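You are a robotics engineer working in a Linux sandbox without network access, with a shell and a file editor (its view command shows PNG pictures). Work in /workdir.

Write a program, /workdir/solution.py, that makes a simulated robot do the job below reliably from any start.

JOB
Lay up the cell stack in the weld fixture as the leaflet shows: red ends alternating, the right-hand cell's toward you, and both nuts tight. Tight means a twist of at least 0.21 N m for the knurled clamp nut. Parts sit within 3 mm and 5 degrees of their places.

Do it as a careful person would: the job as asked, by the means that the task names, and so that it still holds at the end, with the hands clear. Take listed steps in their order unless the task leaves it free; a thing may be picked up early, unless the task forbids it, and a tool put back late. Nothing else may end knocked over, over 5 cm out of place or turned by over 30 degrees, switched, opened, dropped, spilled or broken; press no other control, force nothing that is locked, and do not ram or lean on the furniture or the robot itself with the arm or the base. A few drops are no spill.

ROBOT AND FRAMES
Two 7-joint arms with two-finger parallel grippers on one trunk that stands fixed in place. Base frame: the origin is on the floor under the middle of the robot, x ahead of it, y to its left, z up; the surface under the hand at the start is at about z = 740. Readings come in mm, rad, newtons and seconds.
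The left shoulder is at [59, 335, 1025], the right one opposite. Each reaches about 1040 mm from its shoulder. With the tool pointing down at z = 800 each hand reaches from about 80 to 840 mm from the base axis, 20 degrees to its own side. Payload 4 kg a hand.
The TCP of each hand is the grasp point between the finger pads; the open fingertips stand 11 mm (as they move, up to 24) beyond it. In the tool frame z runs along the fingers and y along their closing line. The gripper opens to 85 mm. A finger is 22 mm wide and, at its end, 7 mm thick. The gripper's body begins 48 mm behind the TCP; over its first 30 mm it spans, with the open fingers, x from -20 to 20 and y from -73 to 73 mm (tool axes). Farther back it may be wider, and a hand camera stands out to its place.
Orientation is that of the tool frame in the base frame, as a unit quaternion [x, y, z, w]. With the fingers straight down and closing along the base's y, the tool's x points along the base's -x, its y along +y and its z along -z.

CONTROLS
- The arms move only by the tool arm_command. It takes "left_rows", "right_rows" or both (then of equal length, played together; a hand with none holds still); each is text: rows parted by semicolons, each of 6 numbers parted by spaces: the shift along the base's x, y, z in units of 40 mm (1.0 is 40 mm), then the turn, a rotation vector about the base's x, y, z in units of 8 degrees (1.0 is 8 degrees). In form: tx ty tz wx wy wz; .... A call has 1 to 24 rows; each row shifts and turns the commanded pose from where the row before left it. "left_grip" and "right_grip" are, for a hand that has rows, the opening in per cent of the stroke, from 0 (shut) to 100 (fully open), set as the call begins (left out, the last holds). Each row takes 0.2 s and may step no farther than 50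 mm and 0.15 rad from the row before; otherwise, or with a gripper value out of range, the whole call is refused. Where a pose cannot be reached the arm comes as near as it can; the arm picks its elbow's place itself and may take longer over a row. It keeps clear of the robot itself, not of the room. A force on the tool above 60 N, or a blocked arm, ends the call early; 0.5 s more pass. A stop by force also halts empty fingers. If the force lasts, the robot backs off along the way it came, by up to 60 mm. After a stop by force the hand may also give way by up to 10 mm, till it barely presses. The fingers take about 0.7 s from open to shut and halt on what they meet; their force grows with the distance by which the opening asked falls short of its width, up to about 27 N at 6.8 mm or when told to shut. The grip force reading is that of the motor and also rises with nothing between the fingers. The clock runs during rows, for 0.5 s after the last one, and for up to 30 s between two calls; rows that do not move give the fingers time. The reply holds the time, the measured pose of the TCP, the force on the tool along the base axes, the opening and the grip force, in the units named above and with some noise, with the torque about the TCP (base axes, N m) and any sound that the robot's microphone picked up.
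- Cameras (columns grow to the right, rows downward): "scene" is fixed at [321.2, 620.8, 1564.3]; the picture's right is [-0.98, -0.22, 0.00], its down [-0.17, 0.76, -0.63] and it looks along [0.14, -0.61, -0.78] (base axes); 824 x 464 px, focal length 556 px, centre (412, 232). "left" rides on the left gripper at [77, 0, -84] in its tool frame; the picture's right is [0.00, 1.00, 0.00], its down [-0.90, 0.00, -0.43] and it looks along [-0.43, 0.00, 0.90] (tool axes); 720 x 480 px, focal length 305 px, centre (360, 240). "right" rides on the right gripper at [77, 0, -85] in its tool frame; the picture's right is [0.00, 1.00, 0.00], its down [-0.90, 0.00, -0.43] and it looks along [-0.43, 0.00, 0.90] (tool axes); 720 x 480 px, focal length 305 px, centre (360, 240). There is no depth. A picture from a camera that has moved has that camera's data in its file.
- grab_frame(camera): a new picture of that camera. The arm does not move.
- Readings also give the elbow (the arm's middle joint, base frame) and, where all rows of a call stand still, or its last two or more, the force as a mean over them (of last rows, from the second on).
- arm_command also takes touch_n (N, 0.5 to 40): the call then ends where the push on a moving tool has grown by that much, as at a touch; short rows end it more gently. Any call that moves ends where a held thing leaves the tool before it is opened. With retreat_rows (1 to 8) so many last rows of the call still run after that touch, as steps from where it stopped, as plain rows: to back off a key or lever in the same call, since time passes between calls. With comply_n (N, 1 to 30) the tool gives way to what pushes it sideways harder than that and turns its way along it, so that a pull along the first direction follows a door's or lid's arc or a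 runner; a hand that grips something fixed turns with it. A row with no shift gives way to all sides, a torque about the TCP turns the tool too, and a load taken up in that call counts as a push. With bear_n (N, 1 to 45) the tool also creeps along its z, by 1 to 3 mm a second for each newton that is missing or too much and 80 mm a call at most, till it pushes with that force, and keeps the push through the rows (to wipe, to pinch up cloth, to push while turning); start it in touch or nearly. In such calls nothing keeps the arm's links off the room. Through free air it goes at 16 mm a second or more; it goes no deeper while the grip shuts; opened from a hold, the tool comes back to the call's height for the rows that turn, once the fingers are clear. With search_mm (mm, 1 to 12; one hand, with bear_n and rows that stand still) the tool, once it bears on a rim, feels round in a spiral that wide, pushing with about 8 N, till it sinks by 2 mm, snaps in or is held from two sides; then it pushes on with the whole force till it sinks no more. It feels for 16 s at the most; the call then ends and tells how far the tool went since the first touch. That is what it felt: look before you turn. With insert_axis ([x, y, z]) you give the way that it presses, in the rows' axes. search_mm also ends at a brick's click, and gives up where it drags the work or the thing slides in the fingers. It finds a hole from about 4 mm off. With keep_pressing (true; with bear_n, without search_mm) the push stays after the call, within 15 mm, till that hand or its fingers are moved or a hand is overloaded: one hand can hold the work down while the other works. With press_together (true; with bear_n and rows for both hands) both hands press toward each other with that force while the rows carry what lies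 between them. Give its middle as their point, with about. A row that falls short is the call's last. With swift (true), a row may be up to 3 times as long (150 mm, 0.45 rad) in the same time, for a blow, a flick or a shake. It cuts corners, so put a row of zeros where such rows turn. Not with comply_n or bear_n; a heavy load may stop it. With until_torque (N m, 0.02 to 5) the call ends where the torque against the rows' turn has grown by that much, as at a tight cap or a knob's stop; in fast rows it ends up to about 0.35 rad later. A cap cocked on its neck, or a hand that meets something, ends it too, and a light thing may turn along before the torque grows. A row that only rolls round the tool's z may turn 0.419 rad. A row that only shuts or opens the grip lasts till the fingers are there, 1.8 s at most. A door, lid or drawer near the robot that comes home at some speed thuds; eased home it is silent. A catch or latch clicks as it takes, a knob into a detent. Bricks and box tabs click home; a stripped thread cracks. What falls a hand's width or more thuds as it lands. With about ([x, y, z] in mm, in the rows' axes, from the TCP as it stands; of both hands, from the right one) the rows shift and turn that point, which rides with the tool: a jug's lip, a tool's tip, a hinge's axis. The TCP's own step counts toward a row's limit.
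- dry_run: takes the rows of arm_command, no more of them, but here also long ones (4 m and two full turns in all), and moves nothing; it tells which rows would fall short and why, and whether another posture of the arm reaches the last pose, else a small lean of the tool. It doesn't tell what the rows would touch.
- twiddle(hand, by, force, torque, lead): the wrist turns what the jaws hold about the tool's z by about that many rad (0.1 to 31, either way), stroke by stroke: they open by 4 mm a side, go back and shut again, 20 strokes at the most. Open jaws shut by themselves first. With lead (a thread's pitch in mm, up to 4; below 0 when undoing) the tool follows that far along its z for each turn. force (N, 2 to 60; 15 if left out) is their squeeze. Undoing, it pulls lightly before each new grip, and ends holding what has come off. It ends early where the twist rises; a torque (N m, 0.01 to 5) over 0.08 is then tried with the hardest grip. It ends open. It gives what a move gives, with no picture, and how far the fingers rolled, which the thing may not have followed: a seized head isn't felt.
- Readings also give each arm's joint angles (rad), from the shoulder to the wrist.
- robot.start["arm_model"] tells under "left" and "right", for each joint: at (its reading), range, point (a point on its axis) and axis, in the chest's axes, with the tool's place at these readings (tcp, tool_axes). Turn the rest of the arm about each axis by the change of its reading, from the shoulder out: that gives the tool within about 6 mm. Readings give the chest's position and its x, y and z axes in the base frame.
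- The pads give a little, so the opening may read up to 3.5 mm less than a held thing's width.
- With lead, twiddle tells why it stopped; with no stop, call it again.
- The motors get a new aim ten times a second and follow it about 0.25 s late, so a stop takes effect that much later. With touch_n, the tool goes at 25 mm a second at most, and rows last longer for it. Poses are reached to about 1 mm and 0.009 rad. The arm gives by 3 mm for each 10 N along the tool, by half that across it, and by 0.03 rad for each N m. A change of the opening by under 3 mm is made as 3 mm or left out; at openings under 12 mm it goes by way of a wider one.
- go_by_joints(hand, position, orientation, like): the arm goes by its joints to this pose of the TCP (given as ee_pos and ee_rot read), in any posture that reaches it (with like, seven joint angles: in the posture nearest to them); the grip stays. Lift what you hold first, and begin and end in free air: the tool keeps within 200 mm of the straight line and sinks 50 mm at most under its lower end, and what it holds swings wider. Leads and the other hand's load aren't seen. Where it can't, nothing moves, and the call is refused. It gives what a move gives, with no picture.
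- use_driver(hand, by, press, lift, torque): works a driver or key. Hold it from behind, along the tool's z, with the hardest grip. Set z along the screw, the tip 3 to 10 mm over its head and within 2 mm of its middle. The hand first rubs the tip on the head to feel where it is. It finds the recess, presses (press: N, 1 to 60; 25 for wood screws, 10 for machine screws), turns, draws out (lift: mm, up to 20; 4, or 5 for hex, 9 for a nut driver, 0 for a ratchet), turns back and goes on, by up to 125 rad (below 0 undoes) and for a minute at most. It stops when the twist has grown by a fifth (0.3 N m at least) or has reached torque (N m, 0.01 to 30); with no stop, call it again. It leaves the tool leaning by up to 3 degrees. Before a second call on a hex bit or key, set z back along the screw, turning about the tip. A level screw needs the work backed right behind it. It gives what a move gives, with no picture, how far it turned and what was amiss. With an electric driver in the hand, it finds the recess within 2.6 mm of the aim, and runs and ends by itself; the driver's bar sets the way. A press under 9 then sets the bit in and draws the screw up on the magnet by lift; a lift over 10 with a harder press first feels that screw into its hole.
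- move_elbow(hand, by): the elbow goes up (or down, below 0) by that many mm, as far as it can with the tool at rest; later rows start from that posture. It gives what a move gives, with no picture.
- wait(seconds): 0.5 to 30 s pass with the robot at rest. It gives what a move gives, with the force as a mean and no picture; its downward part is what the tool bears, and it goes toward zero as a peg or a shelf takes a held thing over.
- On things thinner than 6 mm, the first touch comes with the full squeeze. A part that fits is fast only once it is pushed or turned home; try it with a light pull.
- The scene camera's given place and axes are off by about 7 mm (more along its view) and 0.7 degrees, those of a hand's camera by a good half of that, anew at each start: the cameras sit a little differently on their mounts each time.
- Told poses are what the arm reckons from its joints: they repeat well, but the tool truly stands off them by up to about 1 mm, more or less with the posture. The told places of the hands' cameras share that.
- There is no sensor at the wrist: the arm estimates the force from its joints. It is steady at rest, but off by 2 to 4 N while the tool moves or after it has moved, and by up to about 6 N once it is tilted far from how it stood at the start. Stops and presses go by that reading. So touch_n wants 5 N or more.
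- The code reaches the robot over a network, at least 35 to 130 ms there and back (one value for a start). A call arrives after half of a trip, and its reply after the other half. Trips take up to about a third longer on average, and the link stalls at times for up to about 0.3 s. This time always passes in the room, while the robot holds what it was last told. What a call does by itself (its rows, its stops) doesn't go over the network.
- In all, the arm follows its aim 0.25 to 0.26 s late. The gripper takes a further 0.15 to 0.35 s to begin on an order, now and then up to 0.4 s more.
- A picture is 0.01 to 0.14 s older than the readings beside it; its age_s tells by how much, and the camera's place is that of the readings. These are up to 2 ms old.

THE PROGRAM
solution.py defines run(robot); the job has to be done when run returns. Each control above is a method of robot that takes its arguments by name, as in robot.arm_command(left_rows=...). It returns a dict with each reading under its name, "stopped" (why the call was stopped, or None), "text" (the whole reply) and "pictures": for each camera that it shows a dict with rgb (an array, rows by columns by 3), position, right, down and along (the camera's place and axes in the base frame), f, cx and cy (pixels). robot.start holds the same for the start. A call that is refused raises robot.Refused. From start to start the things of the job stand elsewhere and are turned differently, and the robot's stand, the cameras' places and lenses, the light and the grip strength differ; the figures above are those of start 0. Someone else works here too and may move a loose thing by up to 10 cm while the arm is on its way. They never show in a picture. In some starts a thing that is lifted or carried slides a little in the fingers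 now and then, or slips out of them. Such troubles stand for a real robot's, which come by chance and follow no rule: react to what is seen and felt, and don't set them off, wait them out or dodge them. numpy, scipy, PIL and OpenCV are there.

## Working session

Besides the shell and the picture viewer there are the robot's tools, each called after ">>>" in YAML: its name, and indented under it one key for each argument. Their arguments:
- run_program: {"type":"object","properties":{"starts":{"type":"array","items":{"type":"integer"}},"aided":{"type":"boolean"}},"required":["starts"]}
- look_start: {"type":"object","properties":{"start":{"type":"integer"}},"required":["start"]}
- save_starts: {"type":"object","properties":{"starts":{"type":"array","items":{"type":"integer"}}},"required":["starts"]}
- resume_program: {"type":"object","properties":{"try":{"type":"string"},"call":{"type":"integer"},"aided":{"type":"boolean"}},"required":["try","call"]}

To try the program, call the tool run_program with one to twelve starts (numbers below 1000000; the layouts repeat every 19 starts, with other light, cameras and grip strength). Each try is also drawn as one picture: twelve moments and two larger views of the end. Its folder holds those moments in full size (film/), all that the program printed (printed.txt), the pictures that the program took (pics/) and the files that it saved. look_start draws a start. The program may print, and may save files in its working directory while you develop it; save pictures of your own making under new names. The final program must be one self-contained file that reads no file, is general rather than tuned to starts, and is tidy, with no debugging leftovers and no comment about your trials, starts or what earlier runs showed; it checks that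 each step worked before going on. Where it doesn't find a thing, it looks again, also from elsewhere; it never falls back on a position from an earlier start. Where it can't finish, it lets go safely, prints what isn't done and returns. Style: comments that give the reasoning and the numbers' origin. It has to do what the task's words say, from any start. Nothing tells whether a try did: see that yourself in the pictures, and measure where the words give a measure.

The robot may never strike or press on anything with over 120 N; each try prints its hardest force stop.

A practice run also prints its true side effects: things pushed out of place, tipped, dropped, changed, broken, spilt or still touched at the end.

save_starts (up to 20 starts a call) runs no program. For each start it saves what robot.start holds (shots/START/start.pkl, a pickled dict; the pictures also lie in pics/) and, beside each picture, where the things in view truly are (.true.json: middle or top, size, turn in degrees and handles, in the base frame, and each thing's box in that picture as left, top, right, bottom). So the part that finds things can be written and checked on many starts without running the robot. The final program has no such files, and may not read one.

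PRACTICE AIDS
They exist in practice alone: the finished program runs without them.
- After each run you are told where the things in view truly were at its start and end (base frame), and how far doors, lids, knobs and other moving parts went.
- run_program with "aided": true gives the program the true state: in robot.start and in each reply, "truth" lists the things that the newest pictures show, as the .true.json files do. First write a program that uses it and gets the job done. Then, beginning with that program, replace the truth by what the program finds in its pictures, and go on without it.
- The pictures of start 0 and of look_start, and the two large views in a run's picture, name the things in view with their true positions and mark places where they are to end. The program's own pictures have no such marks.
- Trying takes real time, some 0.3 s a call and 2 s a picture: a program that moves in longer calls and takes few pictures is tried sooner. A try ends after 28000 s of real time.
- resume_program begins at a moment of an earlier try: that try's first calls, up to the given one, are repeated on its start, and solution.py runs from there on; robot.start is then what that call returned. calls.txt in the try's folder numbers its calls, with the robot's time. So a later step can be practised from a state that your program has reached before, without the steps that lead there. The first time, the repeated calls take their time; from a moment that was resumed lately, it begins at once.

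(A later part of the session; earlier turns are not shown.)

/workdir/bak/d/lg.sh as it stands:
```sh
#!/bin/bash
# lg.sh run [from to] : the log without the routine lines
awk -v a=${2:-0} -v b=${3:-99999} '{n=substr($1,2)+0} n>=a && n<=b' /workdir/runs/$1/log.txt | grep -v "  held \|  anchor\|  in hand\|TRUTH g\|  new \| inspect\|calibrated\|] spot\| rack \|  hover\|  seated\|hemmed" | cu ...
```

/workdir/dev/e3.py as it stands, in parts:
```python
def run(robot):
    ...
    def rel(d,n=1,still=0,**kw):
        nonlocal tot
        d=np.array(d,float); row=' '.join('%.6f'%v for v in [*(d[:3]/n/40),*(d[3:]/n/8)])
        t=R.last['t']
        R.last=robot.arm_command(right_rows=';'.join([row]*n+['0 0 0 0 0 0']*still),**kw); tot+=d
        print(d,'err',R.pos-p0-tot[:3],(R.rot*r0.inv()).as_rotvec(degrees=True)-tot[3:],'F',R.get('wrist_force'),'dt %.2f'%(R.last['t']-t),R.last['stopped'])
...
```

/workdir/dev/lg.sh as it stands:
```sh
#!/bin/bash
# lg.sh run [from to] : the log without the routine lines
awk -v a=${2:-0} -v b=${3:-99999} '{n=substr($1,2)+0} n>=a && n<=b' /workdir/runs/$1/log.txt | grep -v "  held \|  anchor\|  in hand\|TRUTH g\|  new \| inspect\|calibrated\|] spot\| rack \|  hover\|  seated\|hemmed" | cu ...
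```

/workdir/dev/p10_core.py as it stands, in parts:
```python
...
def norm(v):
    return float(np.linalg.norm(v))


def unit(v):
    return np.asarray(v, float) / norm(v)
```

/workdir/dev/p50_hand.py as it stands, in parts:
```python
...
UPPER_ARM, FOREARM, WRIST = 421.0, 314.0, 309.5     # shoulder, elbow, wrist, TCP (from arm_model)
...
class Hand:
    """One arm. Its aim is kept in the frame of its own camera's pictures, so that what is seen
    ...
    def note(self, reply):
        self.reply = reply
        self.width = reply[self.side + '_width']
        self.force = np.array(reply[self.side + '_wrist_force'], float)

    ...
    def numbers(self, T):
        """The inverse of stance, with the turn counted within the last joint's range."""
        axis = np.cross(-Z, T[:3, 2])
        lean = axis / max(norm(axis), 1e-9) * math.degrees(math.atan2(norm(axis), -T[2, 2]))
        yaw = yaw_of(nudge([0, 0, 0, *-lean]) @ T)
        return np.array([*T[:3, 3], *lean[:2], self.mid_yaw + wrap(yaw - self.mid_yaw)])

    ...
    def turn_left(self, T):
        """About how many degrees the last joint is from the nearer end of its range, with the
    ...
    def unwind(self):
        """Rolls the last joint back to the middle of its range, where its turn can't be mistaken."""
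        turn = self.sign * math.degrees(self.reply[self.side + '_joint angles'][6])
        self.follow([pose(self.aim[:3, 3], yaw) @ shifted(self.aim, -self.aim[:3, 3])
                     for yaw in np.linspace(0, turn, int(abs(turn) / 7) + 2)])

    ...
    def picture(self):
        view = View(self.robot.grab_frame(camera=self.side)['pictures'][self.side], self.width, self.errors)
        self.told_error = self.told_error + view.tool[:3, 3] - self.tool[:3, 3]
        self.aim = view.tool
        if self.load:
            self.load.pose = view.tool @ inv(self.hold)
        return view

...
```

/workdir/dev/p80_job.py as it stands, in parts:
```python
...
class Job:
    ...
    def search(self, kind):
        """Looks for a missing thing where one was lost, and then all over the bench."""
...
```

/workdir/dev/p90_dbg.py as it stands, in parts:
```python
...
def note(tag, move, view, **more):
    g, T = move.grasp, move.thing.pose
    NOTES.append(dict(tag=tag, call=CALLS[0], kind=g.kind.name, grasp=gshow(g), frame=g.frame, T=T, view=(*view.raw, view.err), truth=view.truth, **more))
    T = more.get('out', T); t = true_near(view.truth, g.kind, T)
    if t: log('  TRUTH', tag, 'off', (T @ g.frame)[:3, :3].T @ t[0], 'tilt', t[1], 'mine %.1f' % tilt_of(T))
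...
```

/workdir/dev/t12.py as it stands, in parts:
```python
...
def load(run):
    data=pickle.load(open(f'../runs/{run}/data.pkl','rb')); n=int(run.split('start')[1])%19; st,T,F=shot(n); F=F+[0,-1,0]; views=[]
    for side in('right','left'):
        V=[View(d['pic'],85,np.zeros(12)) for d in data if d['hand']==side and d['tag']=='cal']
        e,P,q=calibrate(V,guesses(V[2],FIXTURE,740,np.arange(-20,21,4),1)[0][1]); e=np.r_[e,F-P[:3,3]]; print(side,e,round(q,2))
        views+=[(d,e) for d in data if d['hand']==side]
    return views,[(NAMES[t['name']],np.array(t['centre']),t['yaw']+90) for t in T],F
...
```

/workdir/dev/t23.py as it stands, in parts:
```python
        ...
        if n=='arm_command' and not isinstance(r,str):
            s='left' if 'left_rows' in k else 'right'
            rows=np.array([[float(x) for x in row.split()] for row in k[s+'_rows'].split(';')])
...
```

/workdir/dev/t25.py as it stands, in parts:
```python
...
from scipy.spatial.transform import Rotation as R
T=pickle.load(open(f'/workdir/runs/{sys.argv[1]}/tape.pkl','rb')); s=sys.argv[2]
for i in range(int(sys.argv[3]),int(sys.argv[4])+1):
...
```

```bash
cd /workdir/dev; W=230 ./lg.sh 024_start21 | head -26; echo .......; W=230 ./lg.sh 024_start29; echo ......; W=230 ./lg.sh 024_start32 340
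```

```text
[38 98s] STAGE bridge busbar   right cost 5.9 lift side [  0   0  20   0   0 -60] w 29 depth 12.5 lean 18 (786.72 -97.43 738.88 | -0.03 -0.08 55.18) -> (447.40 -65.94 740.00 | 0.00 0.00 0.00)
[43 107s] TROUBLE the bridge busbar is no longer where it was
[44 107s] STAGE bridge busbar   right cost 10.9 lift side [  0   0  20   0   0 -60] w 29 depth 12.5 lean 18 (786.25 -97.70 738.89 | -0.05 -0.08 55.19) -> (447.40 -65.94 740.00 | 0.00 0.00 0.00)
[50 127s] TROUBLE the bridge busbar is no longer where it was
[51 127s] STAGE bridge busbar   right cost 15.9 lift side [  0   0  20   0   0 -60] w 29 depth 12.5 lean 18 (786.30 -97.51 738.88 | -0.07 -0.08 55.28) -> (447.40 -65.94 740.00 | 0.00 0.00 0.00)
[60 154s]   gripped 28.8 22.4 [0.4 0.2 0.1] (-0.12 1.29 -0.95 | 0.08 -0.29 -0.03)
[67 167s]   set down (0.21 0.62 -0.77 | -0.28 0.04 0.18) [ 0.8 -0.6  1.8]
[70 170s] middle separator   right cost 0.9 place side [ 0  0 80  0  0  0] w 3 depth 22.0 lean 18 (692.51 -285.66 744.74 | -1.61 -0.05 0.11) -> (647.40 -65.71 754.00 | 0.00 0.00 0.06)
[79 192s]   gripped 2.9 18.1 [-0.9  0.7 -0.1] (0.17 -0.03 -0.57 | 0.17 0.05 0.30)
[82 198s] INJECT drop separator 0 5
[83 199s]    !! arm_command None ['heard: thud']
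[84 200s] TROUBLE the separator slipped out of the fingers
[93 230s]   sighting separator [682.06 -65.89 740.  ] 0.55 (645.24 6.74 775.68 | 78.61 -15.37 37.27) TRUTH (array([-0.32,  1.73,  0.71]), 101, -180.0)
[95 255s] middle separator RESCUE RELAY left cost 7.4 lift side [-16   2  40 -90   0   0] w 80 depth 6.3 lean 10 (645.24 6.74 775.68 | 78.61 -15.37 37.27) -> (627.07 28.28 953.42 | 47.05 -12.79 -7.23)
[100 264s]   way False (-0.31 -0.30 -0.19 | 0.05 -0.11 0.25) [-0.4 -0.4  0.8]
[101 266s]   gripped 80.0 22.8 [-0.2  0.7  1. ] (-0.55 -0.35 -0.18 | -0.08 -0.14 0.17)
[103 270s]   TRUTH lifted off [ 1.3  -0.1   1.05] tilt 101 mine 79.1
[103 270s]   meeting (627.07 28.28 953.42 | 47.07 -12.69 -7.33) place side [ 32   0  80   0   0 180] w 3 depth 18.0 lean 0 [599.71   9.22 983.38 -45.76 -15.65  -8.35] [ 637.22  -36.57 1017.65   45.76  -15.65 -181.79]
[105 272s]    !! arm_command stopped in row 5 (left hand): the held thing left the tool; the commanded pose is now the measured one ['heard: thud']
[105 272s] TROUBLE the separator slipped out of the fingers
[114 301s]   sighting separator [667.79 -25.88 740.  ] 0.55 (644.13 -41.56 753.66 | -58.71 -0.04 -98.37) TRUTH (array([0.05, 0.52, 0.57]), 121, 172.0)
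[114 301s] TROUBLE the separator could not be taken as it lay
[123 353s]   sighting separator [677.95 -46.52 740.  ] 0.56 (644.17 -41.30 753.44 | -58.48 -0.05 -98.45) TRUTH (array([0.09, 0.3 , 0.65]), 121, 172.0)
[123 353s] TROUBLE the separator could not be taken as it lay
[132 404s]   sighting separator [677.91 -46.3  740.  ] 0.56 (644.13 -41.42 753.16 | 58.43 0.02 81.61) TRUTH (array([0.15, 0.39, 0.91]), 121, 172.0)
[132 404s] TROUBLE the separator could not be taken as it lay
.......
[38 99s] middle separator   right cost 0.3 place side [ 0  0 80  0  0  0] w 3 depth 22.0 lean 18 (591.03 -285.48 745.19 | -1.54 0.08 -0.01) -> (546.06 -65.92 754.00 | 0.00 0.00 0.04)
[46 110s]   gripped 2.9 20.0 [0.3 0.4 0.2] (-0.25 -0.31 -0.24 | 0.14 -0.24 0.15)
[48 114s] INJECT drop separator 7 10
[50 117s]    !! arm_command None ['heard: thud']
[51 118s] TROUBLE the separator slipped out of the fingers
[60 150s]   sighting separator [581.59 -66.07 740.  ] 0.55 (582.99 -110.07 785.63 | -89.31 -22.78 -1.84) TRUTH (array([0.91, 1.09, 0.92]), 91, 0.0)
[61 150s] middle separator RESCUE RELAY right cost 6.9 lift side [16 -2 40 90  0  0] w 80 depth 1.5 lean 0 (582.99 -110.07 785.63 | -89.31 -22.78 -1.84) -> (525.74 -28.28 953.42 | -45.00 -20.00 0.00)
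[66 180s]   way False (0.37 -0.26 0.06 | -0.15 -0.12 -0.28) [0.9 1.  1.3]
[68 184s]   gripped 80.0 24.6 [0.3 1.2 1.1] (0.16 -0.45 5.25 | -0.15 -0.12 -0.28)
[70 187s]   TRUTH lifted off [1.38 0.91 0.26] tilt 90 mine 89.4
[70 187s]   meeting (525.74 -28.28 953.42 | -45.03 -19.91 0.09) place side [-32   0  80   0   0   0] w 3 depth 18.0 lean 0 [529.11  -5.43 990.53  45.76 -15.65   8.35] [474.83  32.54 999.72 -45.76 -15.65  -8.23]
[77 200s]   offered 0.53 (1.69 -0.95 -0.24 | -0.55 -0.21 0.62) TRUTH (array([-0.08,  1.2 ,  0.48]), 131, 71.0)
[79 202s]   offered 0.57 (0.46 -0.78 0.28 | -0.44 0.39 0.10) TRUTH (array([0.78, 0.75, 0.48]), 131, 71.0)
[82 206s]   gripped 3.2 20.3 [-1.5  3.   3.2] (-0.92 0.63 -0.60 | 0.20 0.01 -0.17)
[86 215s] TROUBLE the left arm fell short of its aim
[89 221s] real time 468 cpu 122
......
[346 623s]   gripped 26.2 24.3 [-0.5 -1.4  0.9] (0.02 0.14 -0.36 | 0.17 -0.20 -0.20)
[356 638s]   fed False short 15 (-0.88 -0.34 14.86 | -0.30 0.17 -0.21) [-0.1 -2.1 -8.1]
[364 644s] cell 4 from the right   left cost 3.3 place side [ 0  0 91  0  0  0] w 26 depth 14.0 lean 24 (804.12 252.75 739.15 | 0.37 -0.30 -28.96) -> (597.92 -18.34 754.00 | 0.00 0.00 0.04)
[372 657s]   gripped 26.2 24.7 [-1.4 -2.7  0.2] (-0.26 -0.00 -0.67 | 0.08 0.12 0.13)
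[374 660s] TROUBLE the left arm fell short of its aim
[377 663s] real time 819 cpu 182
```

```bash
cd /workdir/dev; W=260 ./lg.sh 024_start30 0 190 | grep -v "  way\|gripped"; grep -h "witness\|  side\|CAUGHT" ../runs/024_*/log.txt | cut -c1-200
```

```text
[47 95s] middle separator   right cost 0.3 place side [ 0  0 80  0  0  0] w 3 depth 22.0 lean 18 (692.43 -234.31 744.99 | -2.12 -0.23 0.08) -> (646.94 -13.72 754.00 | 0.00 0.00 0.07)
[57 111s] INJECT drop separator 4 10
[59 113s]    !! arm_command None ['heard: thud']
[60 115s] TROUBLE the separator slipped out of the fingers
[70 128s]   sighting separator [684.51 -54.03 740.  ] 0.5 (707.80 -117.70 754.20 | 69.22 -0.84 0.83) TRUTH (array([-0.13,  0.1 ,  1.61]), 68, -90.0)
[80 153s]   sighting separator [ 708.13 -155.1   740.  ] 0.5 (707.95 -116.98 754.50 | 70.06 -0.77 0.67) TRUTH (array([-0.2 , -0.42,  1.85]), 68, -90.0)
[82 177s]   not allowed left [ 626.61 -155.35  782.55   -0.11  -39.16  103.15] [ 593.98   63.29 1043.06  -32.09  -17.92   84.3 ]
[84 178s]   not allowed right [ 626.61 -155.35  782.55   -0.11  -39.16 -256.85] [ 594.    -63.29 1043.07   32.09  -17.9   -84.31]
[85 178s]   not allowed right [ 626.61 -155.35  782.55   -0.11  -39.16  -76.85] [ 594.    -63.29 1043.07   32.09  -17.9  -264.31]
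[87 179s]   not allowed left [ 626.61 -155.35  782.55   -0.11  -39.16  283.15] [ 593.98   63.29 1043.06  -32.09  -17.92  264.3 ]
[89 180s]   not allowed right [ 626.61 -155.35  782.55   -0.11  -39.16  -76.85] [ 591.86  -55.93 1048.94   26.    -18.63 -265.43]
[91 181s]   not allowed left [ 626.61 -155.35  782.55   -0.11  -39.16  103.15] [ 601.79   80.93 1021.6   -50.29  -14.7    80.7 ]
[93 182s]   not allowed right [ 626.61 -155.35  782.55   -0.11  -39.16 -256.85] [ 601.81  -80.93 1021.61   50.29  -14.68  -80.71]
[95 183s]   not allowed left [ 626.61 -155.35  782.55   -0.11  -39.16  283.15] [ 591.84   55.93 1048.94  -26.    -18.65  265.43]
[97 184s]   not allowed right [ 626.61 -155.35  782.55   -0.11  -39.16  -76.85] [ 591.86  -55.93 1048.94   26.    -18.63 -265.43]
[99 185s]   not allowed left [ 626.61 -155.35  782.55   -0.11  -39.16  103.15] [ 601.79   80.93 1021.6   -50.29  -14.7    80.7 ]
[101 186s]   not allowed right [ 626.61 -155.35  782.55   -0.11  -39.16 -256.85] [ 601.81  -80.93 1021.61   50.29  -14.68  -80.71]
[103 187s]   not allowed left [ 626.61 -155.35  782.55   -0.11  -39.16  283.15] [ 591.84   55.93 1048.94  -26.    -18.65  265.43]
[105 188s] middle separator   right cost 1.4 place side [ 0  0 80  0  0  0] w 3 depth 22.0 lean 18 (692.27 -313.98 745.29 | -1.67 -0.08 -0.02) -> (646.94 -13.72 754.00 | 0.00 0.00 0.07)
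[116 207s] TROUBLE the right arm fell short of its aim
[121 215s]   set down (0.03 0.02 0.21 | -0.07 -0.15 -0.10) [0.2 0.6 7.1]
[126 232s]   not allowed left [ 626.61 -155.35  782.55   -0.11  -39.16  103.15] [ 593.98   63.29 1043.06  -32.09  -17.92   84.3 ]
[128 233s]   not allowed right [ 626.61 -155.35  782.55   -0.11  -39.16 -256.85] [ 594.    -63.29 1043.07   32.09  -17.9   -84.31]
[129 233s]   not allowed right [ 626.61 -155.35  782.55   -0.11  -39.16  -76.85] [ 594.    -63.29 1043.07   32.09  -17.9  -264.31]
[131 234s]   not allowed left [ 626.61 -155.35  782.55   -0.11  -39.16  283.15] [ 593.98   63.29 1043.06  -32.09  -17.92  264.3 ]
[133 236s]   not allowed right [ 626.61 -155.35  782.55   -0.11  -39.16  -76.85] [ 591.86  -55.93 1048.94   26.    -18.63 -265.43]
[135 237s]   not allowed left [ 626.61 -155.35  782.55   -0.11  -39.16  103.15] [ 601.79   80.93 1021.6   -50.29  -14.7    80.7 ]
[137 238s]   not allowed right [ 626.61 -155.35  782.55   -0.11  -39.16 -256.85] [ 601.81  -80.93 1021.61   50.29  -14.68  -80.71]
[139 238s]   not allowed left [ 626.61 -155.35  782.55   -0.11  -39.16  283.15] [ 591.84   55.93 1048.94  -26.    -18.65  265.43]
[141 240s]   not allowed right [ 626.61 -155.35  782.55   -0.11  -39.16  -76.85] [ 591.86  -55.93 1048.94   26.    -18.63 -265.43]
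[143 241s]   not allowed left [ 626.61 -155.35  782.55   -0.11  -39.16  103.15] [ 601.79   80.93 1021.6   -50.29  -14.7    80.7 ]
[145 242s]   not allowed right [ 626.61 -155.35  782.55   -0.11  -39.16 -256.85] [ 601.81  -80.93 1021.61   50.29  -14.68  -80.71]
[147 243s]   not allowed left [ 626.61 -155.35  782.55   -0.11  -39.16  283.15] [ 591.84   55.93 1048.94  -26.    -18.65  265.43]
[149 244s] middle separator   right cost 1.4 place side [ 0  0 80  0  0  0] w 3 depth 22.0 lean 18 (692.62 -313.33 745.18 | -1.68 -0.23 0.16) -> (646.94 -13.72 754.00 | 0.00 0.00 0.07)
[160 262s] TROUBLE the right arm fell short of its aim
[165 271s]   set down (0.40 -0.64 -0.28 | -0.29 0.17 0.01) [-1.3 -0.4  6. ]
[170 289s]   not allowed left [ 626.61 -155.35  782.55   -0.11  -39.16  103.15] [ 593.98   63.29 1043.06  -32.09  -17.92   84.3 ]
[172 290s]   not allowed right [ 626.61 -155.35  782.55   -0.11  -39.16 -256.85] [ 594.    -63.29 1043.07   32.09  -17.9   -84.31]
[173 290s]   not allowed right [ 626.61 -155.35  782.55   -0.11  -39.16  -76.85] [ 594.    -63.29 1043.07   32.09  -17.9  -264.31]
[175 291s]   not allowed left [ 626.61 -155.35  782.55   -0.11  -39.16  283.15] [ 593.98   63.29 1043.06  -32.09  -17.92  264.3 ]
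[177 292s]   not allowed right [ 626.61 -155.35  782.55   -0.11  -39.16  -76.85] [ 591.86  -55.93 1048.94   26.    -18.63 -265.43]
[179 293s]   not allowed left [ 626.61 -155.35  782.55   -0.11  -39.16  103.15] [ 601.79   80.93 1021.6   -50.29  -14.7    80.7 ]
[181 294s]   not allowed right [ 626.61 -155.35  782.55   -0.11  -39.16 -256.85] [ 601.81  -80.93 1021.61   50.29  -14.68  -80.71]
[183 295s]   not allowed left [ 626.61 -155.35  782.55   -0.11  -39.16  283.15] [ 591.84   55.93 1048.94  -26.    -18.65  265.43]
[185 297s]   not allowed right [ 626.61 -155.35  782.55   -0.11  -39.16  -76.85] [ 591.86  -55.93 1048.94   26.    -18.63 -265.43]
[187 298s]   not allowed left [ 626.61 -155.35  782.55   -0.11  -39.16  103.15] [ 601.79   80.93 1021.6   -50.29  -14.7    80.7 ]
[189 298s]   not allowed right [ 626.61 -155.35  782.55   -0.11  -39.16 -256.85] [ 601.81  -80.93 1021.61   50.29  -14.68  -80.71]
[78 216s]   side 0.55 0.20 0.55 0.54 0.31 0.39 0.29 0.53 0.14 0.17 0.20 0.22 0.38 0.38 0.16 0.19 0.55 0.41 0.20 0.53 0.09 0.15 0.19 0.24 0.13 0.15 0.20 0.21 0.10 0.16 0.14 0.18 0.12 0.17 0.12 0.19 0.1
[78 216s]   witness (0.71 -0.53 -1.30 | -0.04 0.66 -0.04) TRUTH (array([ 1.18, -3.73,  2.95]), 1, -90.0)
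[78 216s]   TRUTH witness off [-1.2   3.75  2.92] tilt 1 mine 0.6
[204 474s]   side 0.51 0.51 0.51 0.52 0.51 0.42 0.42 0.21 0.18 0.35 0.21 0.50 0.40 0.40 0.41 0.42 0.50 0.41 0.42 0.20 0.21 0.20 0.18 0.24 0.19 0.14 0.24 0.15 0.18 0.21 0.21 0.17 0.17 0.17 0.13 0.15 0.
[204 474s]   witness (1.43 -0.74 -0.60 | -0.12 0.13 -0.01) TRUTH (array([-0.37, -2.53,  0.79]), 0, -90.0)
[204 474s]   TRUTH witness off [-0.39 -2.53  0.79] tilt 0 mine 0.2
[208 415s]   side 0.54 0.22 0.54 0.55 0.53 0.42 0.42 0.19 0.27 0.32 0.17 0.17 0.17 0.27 0.36 0.28 0.36 0.36 0.41 0.16 0.24 0.37 0.15 0.16 0.26 0.27 0.15 0.15 0.14 0.17 0.17 0.16 0.15 0.15 0.17 0.15 0.
[208 415s]   witness (0.88 -0.05 -0.81 | -0.06 0.35 0.00) TRUTH (array([-0.18, -0.79,  2.19]), 0, -90.0)
[208 415s]   TRUTH witness off [-0.18 -0.79  2.19] tilt 0 mine 0.3
```

```bash
cd /workdir/dev; cat > tp.py <<'E'
# python3 tp.py run from to : the tape's calls
import pickle,sys,numpy as np,re
from scipy.spatial.transform import Rotation as R
np.set_printoptions(precision=2,suppress=True,linewidth=220)
T=pickle.load(open(f'/workdir/runs/{sys.argv[1]}/tape.pkl','rb'))
for n in range(int(sys.argv[2]),int(sys.argv[3])+1):
    name,kw,r=T[n]
    if name=='grab_frame': print(n,'pic',kw); continue
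    if name=='dry_run': print(n,'dry',r['text'][:int(sys.argv[4]) if len(sys.argv)>4 else 330].replace('\n',' ')); continue
    side='left' if 'left_rows' in kw or kw.get('hand')=='left' else 'right'
    rows=np.array([x.split() for x in kw.get(side+'_rows','0 0 0 0 0 0').split(';')],float)
    ex=[l for l in r['text'].splitlines() if not re.match(r'(left|right|t:|chest)',l)]
    print(n,name[:3],side,len(rows),(rows.sum(0)*[40,40,40,8,8,8]).round(),'->',np.array(r[side+'_ee_pos']),'z',R.from_quat(r[side+'_ee_rot']).as_matrix()[:,2],'q',np.array(r[side+'_joint angles']),'F',np.array(r[side+'_wrist_force']),'el',np.array(r[side+'_elbow']).round(),' '.join(ex)[:200])
E
python3 tp.py 024_start29 82 88; echo; python3 tp.py 024_start32 372 376; echo;  python3 tp.py 024_start30 80 85 600; python3 tp.py 024_start30 112 118; python3 - <<'E'
import pickle
T=pickle.load(open('/workdir/runs/024_start30/tape.pkl','rb'))
m=T[0][2]['arm_model']
for s in m: print(s,m[s] if s=='left' else '')
E
```

```text
82 arm left 1 [0. 0. 0. 0. 0. 0.] -> [ 477.8   33.  1000.2] z [ 0.23 -0.72 -0.66] q [ 2.4  -0.85  1.62  2.06  0.78  0.38  2.21] F [-1.5  3.   3.2] el [ 299.  532. 1306.] 
83 arm right 1 [0. 0. 0. 0. 0. 0.] -> [530.2  -5.5 990. ] z [ 0.24  0.7  -0.67] q [-0.51  0.89 -1.36  1.85  0.77  0.41  2.26] F [ 2.1  1.4 -0.2] el [ 337. -498. 1294.] 
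84 arm right 9 [-24. -70.  67.   0.   0.   0.] -> [ 506.2  -75.9 1057. ] z [ 0.24  0.7  -0.67] q [-0.79  0.89 -1.65  1.85  0.66  0.64  2.36] F [ 3.   1.5 -0.7] el [ 279. -567. 1295.] 
85 arm right 14 [-174. -323.   -6.  -38.   38.  -52.] -> [ 331.7 -399.4 1050.8] z [ 0.  0. -1.] q [-1.62  0.44 -1.83  1.87  0.43  1.41  1.96] F [1.5 1.8 1.2] el [  38. -501. 1409.] 
86 arm left 10 [ 75. -98. -23.  45.  18.   8.] -> [528.5 -33.5 984.1] z [ 0.09 -0.26 -0.96] q [ 3.06 -0.95  1.72  1.35  0.93  1.31  1.96] F [-0.8  0.7  1.4] el [ 400.  344. 1273.] 
87 arm left 18 [  10. -519.  -31.  -74.  -19.   43.] -> [530.1 -39.7 984.7] z [ 0.1  -0.28 -0.96] q [ 3.06 -0.97  1.69  1.36  0.97  1.29  1.91] F [-0.8  1.6  1.9] el [ 403.  346. 1268.] 
88 arm right 1 [0. 0. 0. 0. 0. 0.] -> [ 331.9 -399.2 1050.8] z [ 0.  0. -1.] q [-1.62  0.43 -1.83  1.87  0.43  1.41  1.96] F [0.2 1.  0.3] el [  39. -501. 1409.] 

372 arm left 1 [0. 0. 0. 0. 0. 0.] -> [795.4 255.4 844.9] z [ 0.36 -0.19 -0.91] q [-0.39  1.54 -1.84  1.05  1.74  1.41  2.99] F [-1.4 -2.7  0.2] el [ 445.  500. 1044.] 
373 arm left 5 [ 0.  0. 30.  0.  0.  0.] -> [795.9 256.  874.1] z [ 0.35 -0.19 -0.91] q [-0.37  1.5  -1.86  1.02  1.72  1.45  3.01] F [ 0.3 -0.6 -8.5] el [ 446.  495. 1063.] 
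374 arm left 7 [  0.   0. 122.   0.   0.   0.] -> [795.3 255.5 966.4] z [ 0.36 -0.19 -0.91] q [-0.33  1.34 -1.88  0.88  1.63  1.54  3.06] F [-1.6 -4.2 -8.1] el [ 443.  473. 1126.] 
375 arm left 2 [ 0.  0. 29.  0.  0.  0.] -> [795.  257.5 972.3] z [ 0.36 -0.19 -0.91] q [-0.34  1.31 -1.82  0.87  1.56  1.51  3.06] F [ 0.2 -2.3 -7.1] el [ 438.  476. 1139.] 
376 arm right 1 [0. 0. 0. 0. 0. 0.] -> [ 328.5 -401.1 1050.4] z [ 0.  0. -1.] q [-0.65 -0.05 -0.36  1.9  -0.02  1.3   2.57] F [-0.3  0.7  0.1] el [  37. -320. 1445.] 

80 pic {'camera': 'right'}
81 arm right 16 [-338. -249.   98.    5.   10.  -45.] -> [ 331.8 -401.2 1050.4] z [ 0.01  0.   -1.  ] q [ 0.86  0.85  2.24  1.93 -0.66  1.78 -2.59] F [-0.8  0.4  1. ] el [ 281.  -98. 1298.] 
82 dry left hand would fall short: row 4 (row 4: the arm would meet the other arm; short by 12.0 mm and 0.017 rad; another posture of the arm reaches the last pose)
83 arm left 1 [0. 0. 0. 0. 0. 0.] -> [ 330.9  398.5 1052. ] z [-0. -0. -1.] q [-0.76 -0.05 -0.47  1.88 -0.03  1.3   2.56] F [0.7 0.7 0.1] el [  39.  319. 1445.] 
84 dry right hand would fall short: row 2, 3, 4, 5, 6, 7, 8, 9, 10, 11, 12, 13, 14, 15, 16, 17, 18 (row 2: joint 6, 7 at its end (1 is at the shoulder); short by 85.0 mm and 0.785 rad; another posture of the arm reaches the last pose)
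85 dry right hand would fall short: row 2, 3, 4, 5, 6, 7, 8, 9, 10, 11 (row 2: joint 6, 7 at its end (1 is at the shoulder); short by 95.0 mm and 0.192 rad; another posture of the arm reaches the last pose)
112 arm right 9 [  0.  -1. -27.   0.   0.   0.] -> [ 687.9 -310.8  829.4] z [ 0.31 -0.02 -0.95] q [ 0.7   1.25  1.49  1.53 -1.47  1.28 -2.29] F [-0.2 -0.1  1.5] el [ 374.  -79. 1150.] 
113 arm right 1 [0. 0. 0. 0. 0. 0.] -> [ 687.8 -311.1  829.4] z [ 0.31 -0.03 -0.95] q [ 0.71  1.26  1.5   1.54 -1.47  1.27 -2.29] F [-0.2 -1.   0.9] el [ 372.  -76. 1149.] 
114 arm right 5 [ 0.  0. 30.  0.  0.  0.] -> [ 687.4 -311.1  860.7] z [ 0.31 -0.03 -0.95] q [ 0.71  1.21  1.53  1.51 -1.42  1.31 -2.31] F [ 0.5  0.1 -0.3] el [ 368.  -80. 1166.] 
115 arm right 6 [  0.   0. 114.   0.   0.   0.] -> [ 687.9 -311.3  974.1] z [ 0.31 -0.03 -0.95] q [ 0.69  1.07  1.64  1.35 -1.27  1.48 -2.43] F [ 0.   0.9 -0.1] el [ 354. -101. 1221.] 
116 arm right 12 [-11. 297.  -0.   2.   0.  -0.] -> [676.  -22.4 973.5] z [ 0.31  0.   -0.95] q [ 0.98  1.3   1.97  1.   -1.57  1.73 -3.06] F [-0.8 -1.2  0. ] el [ 298.    1. 1130.] 
117 arm right 11 [  12. -289.    1.   -2.   -0.   -0.] -> [ 688.3 -312.   974.8] z [ 0.32 -0.03 -0.95] q [ 0.65  1.26  1.95  1.35 -1.54  1.74 -2.39] F [-0.8  0.8  0.2] el [ 389.  -96. 1146.] 
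118 arm right 6 [   0.    0. -100.    0.    0.    0.] -> [ 688.4 -311.2  874.6] z [ 0.32 -0.03 -0.95] q [ 0.69  1.42  1.87  1.5  -1.66  1.63 -2.32] F [ 0.  -0.4  1. ] el [ 391.  -76. 1081.] 
left {'at': [-0.21956, 0.2632, -0.43895, 1.50395, 0.11013, 1.39731, 2.91679], 'range': [[-3.05433, 3.05433], [-2.19911, 2.19911], [-3.05433, 3.05433], [0.03491, 2.53073], [-3.05433, 3.05433], [-2.04204, 2.04204], [-3.05433, 3.05433]], 'point': [[60.0, 330.0, -128.4], [58.8, 335.2, 0.0], [110.9, 353.4, 203.1], [163.0, 359.1, 407.0], [361.9, 307.0, 372.1], [463.6, 283.6, 354.1], [463.8, 282.9, 186.6]], 'axis': [[0.0, 0.0, -1.0], [-0.2178, 0.976, 0.0], [0.254, 0.0567, 0.9656], [0.2033, 0.9729, -0.1106], [0.9605, -0.2201, -0.1705], [0.223, 0.9748, -0.0022], [0.0016, -0.0026, -1.0]], 'slides': [False, False, False, False, False, False, False], 'tcp': [464.1, 282.6, 44.6], 'tool_axes': [[-1.0, 0.0001, -0.0016], [0.0001, 1.0, -0.0026], [0.0016, -0.0026, -1.0]]}
right 
```

```bash
cd /workdir/dev; python3 tp.py 024_start30 1 80 | grep -v " pic " | sed 's/ F \[[^]]*\]//' | cut -c1-200 | awk 'NR<=22 || NR>36'; echo; python3 tp.py 024_start29 58 78 | grep "arm left" | sed 's/ F \[[^]]*\]//' | cut -c1-200
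```

```text
1 arm left 10 [-134.  117.  -20.    0.    0.   50.] -> [ 330.2  399.8 1050. ] z [ 0. -0. -1.] q [-0.47 -0.05 -0.2   1.9  -0.02  1.29  2.54] el [  37.  324. 1445.] 
2 arm right 22 [176. 619. -77.  -1. -15.  -5.] -> [602.3 -20.2 968.9] z [ 0.25 -0.02 -0.97] q [ 1.12  1.33  2.04  1.21 -1.52  1.84 -3.06] el [ 253.   33. 1118.] 
4 arm right 16 [ 55.   0. -23.  12.  14. -84.] -> [602.4 -20.2 969.5] z [ 0.25 -0.02 -0.97] q [ 1.12  1.33  2.04  1.21 -1.52  1.84 -3.06] el [ 253.   32. 1119.] 
6 arm right 24 [ -13.   10.  -37.   43.   -6. -141.] -> [602.2 -21.7 969.3] z [ 0.26 -0.02 -0.97] q [ 1.11  1.35  2.07  1.23 -1.54  1.85 -3.06] el [ 254.   33. 1112.] 
7 arm right 5 [ -2.   2.  -7.  10.  -1. -27.] -> [602.1 -21.7 969.6] z [ 0.26 -0.02 -0.97] q [ 1.12  1.35  2.07  1.23 -1.54  1.85 -3.06] el [ 254.   33. 1112.] 
9 arm right 5 [  0.  30.  -1.  -0.   0. -15.] -> [602.1 -21.7 969.5] z [ 0.26 -0.02 -0.97] q [ 1.12  1.35  2.07  1.23 -1.54  1.85 -3.06] el [ 254.   33. 1112.] 
11 arm right 18 [ 43.   2. -23.  14.  14. -99.] -> [602.1 -21.7 969.5] z [ 0.26 -0.02 -0.97] q [ 1.11  1.35  2.07  1.23 -1.54  1.85 -3.06] el [ 254.   33. 1112.] 
13 arm right 24 [ -17.   24.  -35.   39.  -10. -143.] -> [602.1 -21.7 969.5] z [ 0.26 -0.02 -0.97] q [ 1.12  1.35  2.07  1.23 -1.54  1.85 -3.06] el [ 254.   33. 1112.] 
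14 arm right 7 [ -5.   7. -10.  12.  -4. -39.] -> [602.1 -21.7 969.5] z [ 0.26 -0.02 -0.97] q [ 1.12  1.35  2.07  1.23 -1.54  1.85 -3.06] el [ 254.   33. 1112.] 
16 arm right 24 [  69.    7.  -13.   46.   -8. -139.] -> [602.1 -21.7 969.5] z [ 0.26 -0.02 -0.97] q [ 1.12  1.35  2.07  1.23 -1.54  1.85 -3.06] el [ 254.   33. 1112.] 
17 arm right 5 [ 13.   1.  -3.  10.  -1. -26.] -> [602.1 -21.7 969.5] z [ 0.26 -0.02 -0.97] q [ 1.12  1.35  2.07  1.23 -1.54  1.85 -3.06] el [ 254.   33. 1112.] 
19 arm right 24 [  69. -212.  -13.   46.   -8. -139.] -> [601.2 -22.  968.7] z [ 0.26 -0.02 -0.97] q [ 1.11  1.36  2.1   1.23 -1.57  1.87 -3.06] el [ 256.   34. 1106.] 
20 arm right 5 [ 13. -41.  -3.  10.  -1. -26.] -> [601.1 -21.9 968.3] z [ 0.26 -0.02 -0.97] q [ 1.11  1.36  2.1   1.23 -1.57  1.87 -3.06] el [ 256.   34. 1105.] 
22 arm right 11 [  90. -263.   28.    1.   15.    0.] -> [ 690.2 -285.   996.3] z [ 0.  0. -1.] q [ 0.43  1.11  1.57  0.73 -1.25  1.91 -2.87] el [ 410. -183. 1208.] 
24 arm right 8 [-163.  -21.  -30.    1.    8.    0.] -> [ 526.7 -305.   965.9] z [-0.14  0.01 -0.99] q [ 0.73  0.99  1.59  1.42 -0.91  1.77 -2.48] el [ 334. -102. 1249.] 
26 arm right 9 [  0. 228.   0.   0.  -0.  -0.] -> [527.  -78.2 965.6] z [-0.14  0.01 -0.99] q [ 1.02  1.07  1.57  1.18 -1.08  1.89 -3.02] el [ 266.  -20. 1222.] 
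28 arm right 14 [-196. -322.   85.   -4.   -8.  -45.] -> [ 330.8 -400.3 1050. ] z [ 0.    0.01 -1.  ] q [ 0.97  0.72  2.16  1.93 -0.59  1.66 -2.74] el [ 232. -105. 1336.] 
29 arm left 18 [ 268. -418.  -82.    7.  -14.  -44.] -> [598.9 -19.  967.7] z [ 0.25  0.03 -0.97] q [ 0.44  0.77 -0.47  1.08  0.55  1.23  2.12] el [ 325.  211. 1329.] 
31 arm left 16 [ 49.  17. -23. -12.  14.  84.] -> [646.3  -2.1 945.2] z [ 0.  0. -1.] q [ 0.46  1.04 -0.24  0.5   0.21  1.62  0.99] el [ 387.  174. 1239.] 
33 arm left 16 [-69. -11. -22. -16. -20.  88.] -> [577.8 -13.1 924.7] z [ 0.34 -0.01 -0.94] q [ 0.81  0.65  0.2   1.4   0.12  0.82 -0.73] el [ 242.  149. 1358.] 
35 arm left 9 [106. 199.  28.   0.  -2.   0.] -> [684.  187.4 952.4] z [ 0.37  0.   -0.93] q [ 0.34  0.61  0.11  1.39  0.05  0.78 -0.29] el [ 290.  255. 1369.] 
37 arm left 9 [ -1. 217.   1.  -0.  -0.  -0.] -> [682.8 403.  953.5] z [ 0.37  0.   -0.93] q [-0.15  0.58 -0.01  1.45 -0.07  0.74  0.18] el [ 286.  370. 1377.] 
58 arm right 4 [-5. 95. -0.  1.  0. -0.] -> [ 683.1 -136.6  974.7] z [ 0.31 -0.02 -0.95] q [ 0.94  1.04  1.52  1.22 -1.13  1.4  -2.84] el [ 287.  -42. 1231.] 
59 arm right 3 [-4. 81. -0.  1.  0. -0.] -> [679.5 -54.3 974.8] z [ 0.32 -0.01 -0.95] q [ 1.    1.08  1.52  1.08 -1.15  1.43 -3.03] el [ 273.  -21. 1216.] heard: thud
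60 arm right 1 [0. 0. 0. 0. 0. 0.] -> [679.7 -54.2 975.2] z [ 0.32 -0.01 -0.95] q [ 1.    1.08  1.52  1.08 -1.14  1.43 -3.03] el [ 273.  -21. 1216.] 
61 arm right 24 [   1.  -22.  -12.   41.   17. -145.] -> [679.7 -55.1 974.7] z [ 0.31 -0.   -0.95] q [ 0.97  1.26  1.89  1.07 -1.49  1.68 -3.06] el [ 298.   -5. 1146.] 
62 arm right 20 [   1.  -18.  -10.   16.   26. -122.] -> [679.7 -55.2 974.3] z [ 0.31 -0.   -0.95] q [ 0.97  1.26  1.89  1.07 -1.49  1.68 -3.06] el [ 298.   -5. 1146.] 
64 arm right 24 [   6.  -15.  -16.   31.   20. -143.] -> [679.7 -55.2 974.4] z [ 0.31 -0.   -0.95] q [ 0.97  1.26  1.89  1.07 -1.49  1.68 -3.06] el [ 298.   -5. 1146.] 
65 arm right 6 [  1.  -3.  -4.   2.   6. -34.] -> [679.7 -55.2 974.3] z [ 0.31 -0.   -0.95] q [ 0.97  1.26  1.89  1.07 -1.49  1.68 -3.06] el [ 298.   -5. 1146.] 
67 arm right 16 [-14.  29. -21.  11.   7. -88.] -> [677.4 -53.6 973.8] z [ 0.31  0.   -0.95] q [ 0.97  1.31  1.98  1.08 -1.57  1.74 -3.06] el [ 303.   -2. 1128.] 
69 arm right 3 [-32.   3. -21.  -1.   7.  -0.] -> [659.3 -50.3 962.1] z [ 0.25 -0.01 -0.97] q [ 0.99  1.26  1.86  1.08 -1.46  1.71 -3.06] el [ 292.   -1. 1147.] 
71 arm right 24 [  25.  -79.   -5.   34.   14. -144.] -> [658.8 -51.2 962. ] z [ 0.25 -0.01 -0.97] q [ 0.99  1.28  1.89  1.09 -1.48  1.73 -3.05] el [ 294.   -0. 1141.] 
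72 arm right 20 [  21.  -66.   -4.   14.   24. -120.] -> [658.4 -50.7 961.6] z [ 0.25 -0.01 -0.97] q [ 0.99  1.28  1.89  1.09 -1.48  1.73 -3.05] el [ 294.   -0. 1141.] 
74 arm right 24 [  44.  -95.   -5.   24.   16. -145.] -> [658.4 -50.7 961.7] z [ 0.25 -0.01 -0.97] q [ 0.99  1.28  1.89  1.09 -1.48  1.73 -3.05] el [ 294.   -0. 1141.] 
75 arm right 6 [ 10. -22.  -1.   1.   5. -34.] -> [658.4 -50.7 961.7] z [ 0.25 -0.01 -0.97] q [ 0.99  1.28  1.89  1.09 -1.48  1.73 -3.05] el [ 294.   -0. 1141.] 
77 arm right 16 [ 40. -70.  -9.   5.   4. -90.] -> [658.5 -50.7 961.7] z [ 0.25 -0.01 -0.97] q [ 0.99  1.28  1.89  1.09 -1.48  1.73 -3.05] el [ 294.   -0. 1141.] 
79 arm right 6 [  10. -101.   -9.   -0.    4.   -1.] -> [ 668.9 -151.6  952.4] z [ 0.19 -0.02 -0.98] q [ 0.84  1.27  1.87  1.15 -1.46  1.78 -2.86] el [ 339.  -37. 1143.] 

76 arm left 15 [ 135. -255.  -25.  -39.  -38.  -52.] -> [ 465.8  146.3 1024.6] z [ 0.24 -0.71 -0.66] q [ 2.05 -1.    1.35  2.08  0.69  0.65  2.42] el [ 233.  637. 1255.] 
78 arm left 5 [  3. -89.  -1.  -0.   0.   0.] -> [ 468.6   57.8 1023.4] z [ 0.24 -0.71 -0.66] q [ 2.29 -0.85  1.49  2.07  0.74  0.46  2.24] el [ 274.  558. 1306.] 
```

```bash
cd /workdir/dev; python3 - <<'E'
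import pickle,glob,numpy as np,re
np.set_printoptions(precision=2,suppress=True,linewidth=220)
seen={}
for f in glob.glob('/workdir/shots/*/start.pkl'): seen[int(f.split('/')[-2])]=pickle.load(open(f,'rb'))
for f in glob.glob('/workdir/runs/024*/tape.pkl'): seen[int(re.search(r'start(\d+)',f)[1])]=pickle.load(open(f,'rb'))[0][2]
for k in sorted(seen):
    s=seen[k]; print(k,np.array(s['left_joint angles']),np.array(s['right_joint angles']),np.round(s['left_ee_pos']),np.round(s['right_ee_pos']),np.round(s['chest position']))
m=s['arm_model']['right']; print({k:m[k] for k in ('at','point','axis')})
E
```

```text
0 [-0.26  0.45 -0.8   1.38  0.32  1.44  2.62] [-0.21  0.49 -0.8   1.38  0.35  1.42  2.56] [ 496.  221. 1058.] [ 505. -201. 1042.] [   0.   -0. 1025.]
1 [ 0.04  0.33 -0.64  1.32  0.2   1.56  2.49] [-0.59  0.36 -1.28  1.54  0.35  1.5   2.44] [ 439.  138. 1111.] [ 409. -210. 1091.] [   0.   -0. 1025.]
2 [-0.33  0.38 -1.08  1.47  0.33  1.49  2.4 ] [-0.74  0.57 -1.48  1.41  0.57  1.65  2.47] [ 427.  171. 1084.] [ 460. -290. 1102.] [  -0.   -0. 1025.]
3 [-0.16  0.32 -0.81  1.45  0.23  1.48  2.49] [-0.75  0.56 -1.37  1.59  0.56  1.44  2.49] [ 430.  163. 1089.] [ 458. -293. 1038.] [  -0.   -0. 1025.]
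4 [ 0.14  0.25 -0.39  1.28  0.09  1.63  2.62] [-0.68  0.7  -1.38  1.43  0.68  1.55  2.49] [ 431.  160. 1142.] [ 507. -310. 1041.] [  -0.   -0. 1025.]
5 [ 0.22  0.35 -0.46  1.27  0.15  1.56  2.49] [ 2.02 -0.55  1.38  1.5   0.55  1.73  2.56] [ 446.  110. 1108.] [ 420. -346. 1130.] [  -0.   -0. 1025.]
6 [ 0.42  0.4  -0.24  1.28  0.09  1.47  2.49] [-0.79  0.58 -1.53  1.41  0.58  1.69  2.48] [ 454.   73. 1072.] [ 453. -301. 1112.] [   0.    0. 1025.]
7 [ 0.1   0.3  -0.51  1.36  0.15  1.51  2.54] [-0.2   0.29 -0.83  1.4   0.22  1.54  2.52] [ 438.  141. 1100.] [ 426. -172. 1113.] [   0.   -0. 1025.]
8 [ 0.09  0.27 -0.48  1.29  0.12  1.61  2.59] [-0.72  0.31 -1.35  1.51  0.3   1.56  2.52] [ 432.  155. 1136.] [ 398. -231. 1117.] [   0.   -0. 1025.]
9 [-0.33  0.32 -1.    1.42  0.27  1.54  2.49] [-0.51  0.52 -1.16  1.42  0.47  1.51  2.51] [ 422.  183. 1110.] [ 484. -247. 1067.] [   0.    0. 1025.]
10 [-0.1   0.23 -0.6   1.55  0.13  1.4   2.63] [-0.69  0.56 -1.34  1.54  0.55  1.48  2.48] [ 419.  189. 1072.] [ 466. -280. 1048.] [   0.    0. 1025.]
11 [-0.03  0.21 -0.52  1.44  0.1   1.52  2.66] [ 0.26  0.35 -0.38  1.4   0.13  1.41  2.51] [ 420.  188. 1112.] [ 446. -109. 1062.] [  -0.   -0. 1025.]
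12 [-0.18  0.19 -0.64  1.51  0.12  1.48  2.68] [ 0.68  0.23 -0.03  1.29  0.01  1.62  2.43] [ 412.  205. 1101.] [ 371.  -65. 1141.] [   0.    0. 1025.]
13 [ 0.1   0.42 -0.63  1.45  0.25  1.36  2.39] [-0.61  0.35 -1.29  1.55  0.34  1.49  2.45] [ 448.  104. 1036.] [ 407. -215. 1089.] [  -0.   -0. 1025.]
14 [ 0.64  0.2  -0.05  1.35  0.01  1.59  2.45] [-0.78  0.47 -1.32  1.5   0.46  1.52  2.6 ] [ 368.   78. 1133.] [ 453. -302. 1080.] [   0.   -0. 1025.]
15 [-0.9   0.56 -1.5   1.56  0.55  1.54  2.53] [ 0.73  0.27 -0.01  1.4   0.    1.48  2.4 ] [ 440.  320. 1072.] [ 374.  -43. 1091.] [  -0.    0. 1025.]
16 [-0.02  0.23 -0.51  1.54  0.11  1.41  2.64] [ 0.01  0.3  -0.63  1.28  0.17  1.62  2.53] [ 421.  184. 1075.] [ 434. -151. 1135.] [   0.   -0. 1025.]
17 [ 0.32  0.38 -0.36  1.26  0.13  1.52  2.47] [-0.79  0.59 -1.51  1.47  0.59  1.62  2.46] [ 452.   87. 1092.] [ 454. -298. 1088.] [   0.    0. 1025.]
18 [ 0.13  0.27 -0.43  1.35  0.11  1.54  2.58] [-0.52  0.28 -1.14  1.4   0.25  1.62  2.55] [ 434.  149. 1111.] [ 409. -211. 1140.] [   0.    0. 1025.]
21 [ 0.15  0.33 -0.52  1.23  0.16  1.61  2.5 ] [-0.57  0.59 -1.29  1.47  0.56  1.5   2.43] [ 443.  123. 1129.] [ 481. -253. 1050.] [  -0.    0. 1025.]
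28 [ 0.13  0.3  -0.49  1.26  0.14  1.61  2.55] [-0.12  0.33 -0.76  1.51  0.23  1.4   2.48] [ 437.  140. 1133.] [ 432. -157. 1062.] [  -0.   -0. 1025.]
29 [0.65 0.16 0.   1.37 0.   1.61 2.49] [-0.76  0.45 -1.56  1.52  0.45  1.61  2.35] [ 364.   97. 1142.] [ 397. -232. 1113.] [   0.    0. 1025.]
30 [-0.22  0.26 -0.44  1.5   0.11  1.4   2.92] [-0.41  0.41  0.41  1.36 -0.16  1.4  -2.33] [ 464.  283. 1070.] [ 432. -624. 1046.] [  -0.    0. 1025.]
32 [ 0.14  0.33 -0.51  1.31  0.16  1.54  2.51] [-0.5   0.31 -1.12  1.56  0.28  1.44  2.51] [ 442.  125. 1106.] [ 411. -206. 1080.] [   0.   -0. 1025.]
{'at': [-0.50126, 0.31032, -1.11911, 1.56294, 0.27925, 1.44286, 2.50559], 'point': [[60.0, -330.0, -128.4], [57.4, -334.7, 0.0], [110.7, -371.2, 200.3], [163.5, -397.0, 402.4], [326.6, -269.3, 378.0], [411.2, -206.9, 364.6], [411.2, -206.4, 197.2]], 'axis': [[0.0, 0.0, 1.0], [0.4806, 0.877, 0.0], [-0.2677, 0.1467, -0.9523], [-0.5415, 0.7945, 0.2747], [-0.799, -0.5881, 0.1258], [-0.5926, 0.8055, 0.0012], [-0.0007, -0.0021, 1.0]]}
```

```bash
cd /workdir/dev; cat > t51.py <<'E'
from lib import *
import glob,pickle
class R: start=pickle.load(open('/workdir/runs/024_start32/tape.pkl','rb'))[0][2]
H={s:Hand(R,s) for s in ('left','right')}
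def swivel(h,T,el):
    w=T[:3,3]-WRIST*T[:3,2]-h.shoulder; way=unit(w); e=np.array(el)-h.shoulder; e=e-way*(e@way); up=unit(Z-way*way[2])
    return h.sign*math.degrees(math.atan2(e@np.cross(up,way),e@up)), norm(w)
rows=[]
for f in glob.glob('/workdir/runs/0(18|20)*/tape.pkl')+[f for p in ('018','020','023','024') for f in glob.glob(f'/workdir/runs/{p}_*/tape.pkl')]:
    if 'start30' in f: continue
    for n,(name,kw,r) in enumerate(pickle.load(open(f,'rb'))):
        if name!='arm_command' or isinstance(r,str): continue
        h=H['left' if 'left_rows' in kw else 'right']; h.note(r); T=h.tool; q=r[h.side+'_joint angles']
        sw,far=swivel(h,T,r[h.side+'_elbow']); rows.append((h.turn_left(T),q[6],sw,far,h.numbers(T)[5]*h.sign,*q[:6]))
        if '024_start32' in f and 371<n<376: print(np.array(rows[-1]))
A=np.array(rows); print(len(A))
for lo,hi in ((-40,-10),(-10,-5),(-5,0),(0,5),(5,10),(10,15),(15,25),(25,40),(40,200)):
  for nm,m in (('low ',A[:,4]<140),('high',A[:,4]>=140)):
    B=A[(A[:,0]>=lo)&(A[:,0]<hi)&m]
    if len(B): print(nm,lo,hi,len(B),'j7',np.percentile(np.abs(B[:,1]),(5,50,95,100)),'swivel',np.percentile(B[:,2],(0,5,50,95,100)).round(),'far',np.percentile(B[:,3],(5,50,95)).round())
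print('joint ranges',*[np.percentile(A[:,5+i],(0,.5,5,50,95,99.5,100)) for i in range(6)],sep='\n')
ok=np.abs(A[:,5])<1.7; d=np.degrees(A[:,1])+A[:,4]; print(np.percentile(d,(0,1,50,99,100)),1-ok.mean())
E
python3 t51.py
```

```text
[ 11.42   2.99 103.65 634.74 -28.9   -0.39   1.54  -1.84   1.05   1.74   1.41]
[ 10.13   3.01 103.61 641.4  -28.87  -0.37   1.5   -1.86   1.02   1.72   1.45]
[  5.74   3.06 102.27 664.14 -28.53  -0.33   1.34  -1.88   0.88   1.63   1.54]
[  5.33   3.06  98.35 665.15 -27.93  -0.34   1.31  -1.82   0.87   1.56   1.51]
7522
low  -40 -10 6 j7 [2.25 2.69 2.82 2.82] swivel [-20.  -9.  28.  68.  76.] far [368. 523. 654.]
low  -10 -5 40 j7 [2.47 2.89 3.07 3.07] swivel [13. 13. 26. 72. 95.] far [416. 549. 712.]
high -10 -5 1 j7 [2.76 2.76 2.76 2.76] swivel [-22. -22. -22. -22. -22.] far [663. 663. 663.]
low  -5 0 77 j7 [2.29 2.79 3.06 3.08] swivel [-27. -25.  33.  79. 102.] far [422. 576. 715.]
high -5 0 1 j7 [2.63 2.63 2.63 2.63] swivel [-17. -17. -17. -17. -17.] far [688. 688. 688.]
low  0 5 157 j7 [2.38 2.72 3.04 3.06] swivel [-30.   4.  30.  51.  79.] far [436. 569. 713.]
low  5 10 106 j7 [2.15 2.56 3.02 3.06] swivel [ -7.  11.  36.  95. 104.] far [378. 549. 684.]
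high 5 10 3 j7 [2.76 2.77 2.77 2.77] swivel [33. 33. 35. 35. 36.] far [682. 683. 684.]
low  10 15 176 j7 [2.27 2.55 2.99 3.06] swivel [-31. -12.  24.  51. 104.] far [455. 548. 651.]
high 10 15 1 j7 [2.26 2.26 2.26 2.26] swivel [-22. -22. -22. -22. -22.] far [624. 624. 624.]
low  15 25 711 j7 [2.04 2.4  2.69 3.07] swivel [-36.   6.  33.  55.  94.] far [405. 585. 702.]
low  25 40 1394 j7 [1.9  2.29 2.61 3.08] swivel [-40.  -5.  29.  52.  86.] far [434. 579. 715.]
high 25 40 33 j7 [1.55 1.9  2.23 2.49] swivel [-70. -63. -25.  10.  22.] far [555. 599. 715.]
low  40 200 2558 j7 [0.13 1.54 2.25 3.  ] swivel [-92. -12.  23.  47.  85.] far [399. 603. 712.]
high 40 200 2258 j7 [0.02 0.29 1.36 1.93] swivel [-91. -51.   5.  25.  75.] far [463. 643. 716.]
joint ranges
[-3.06 -2.59 -0.79  0.15  0.9   2.99  3.06]
[-1.45 -1.15 -0.25  0.82  1.1   1.31  1.54]
[-3.06 -2.63 -1.18 -0.46  0.68  2.25  2.52]
[0.04 0.43 0.51 1.22 1.93 2.25 2.42]
[-1.86 -1.02 -0.43  0.39  1.01  1.49  2.34]
[0.   0.36 0.65 1.27 1.69 1.87 2.05]
[-205.83   85.77  143.8   205.44  478.02] 0.05331028981653818
```

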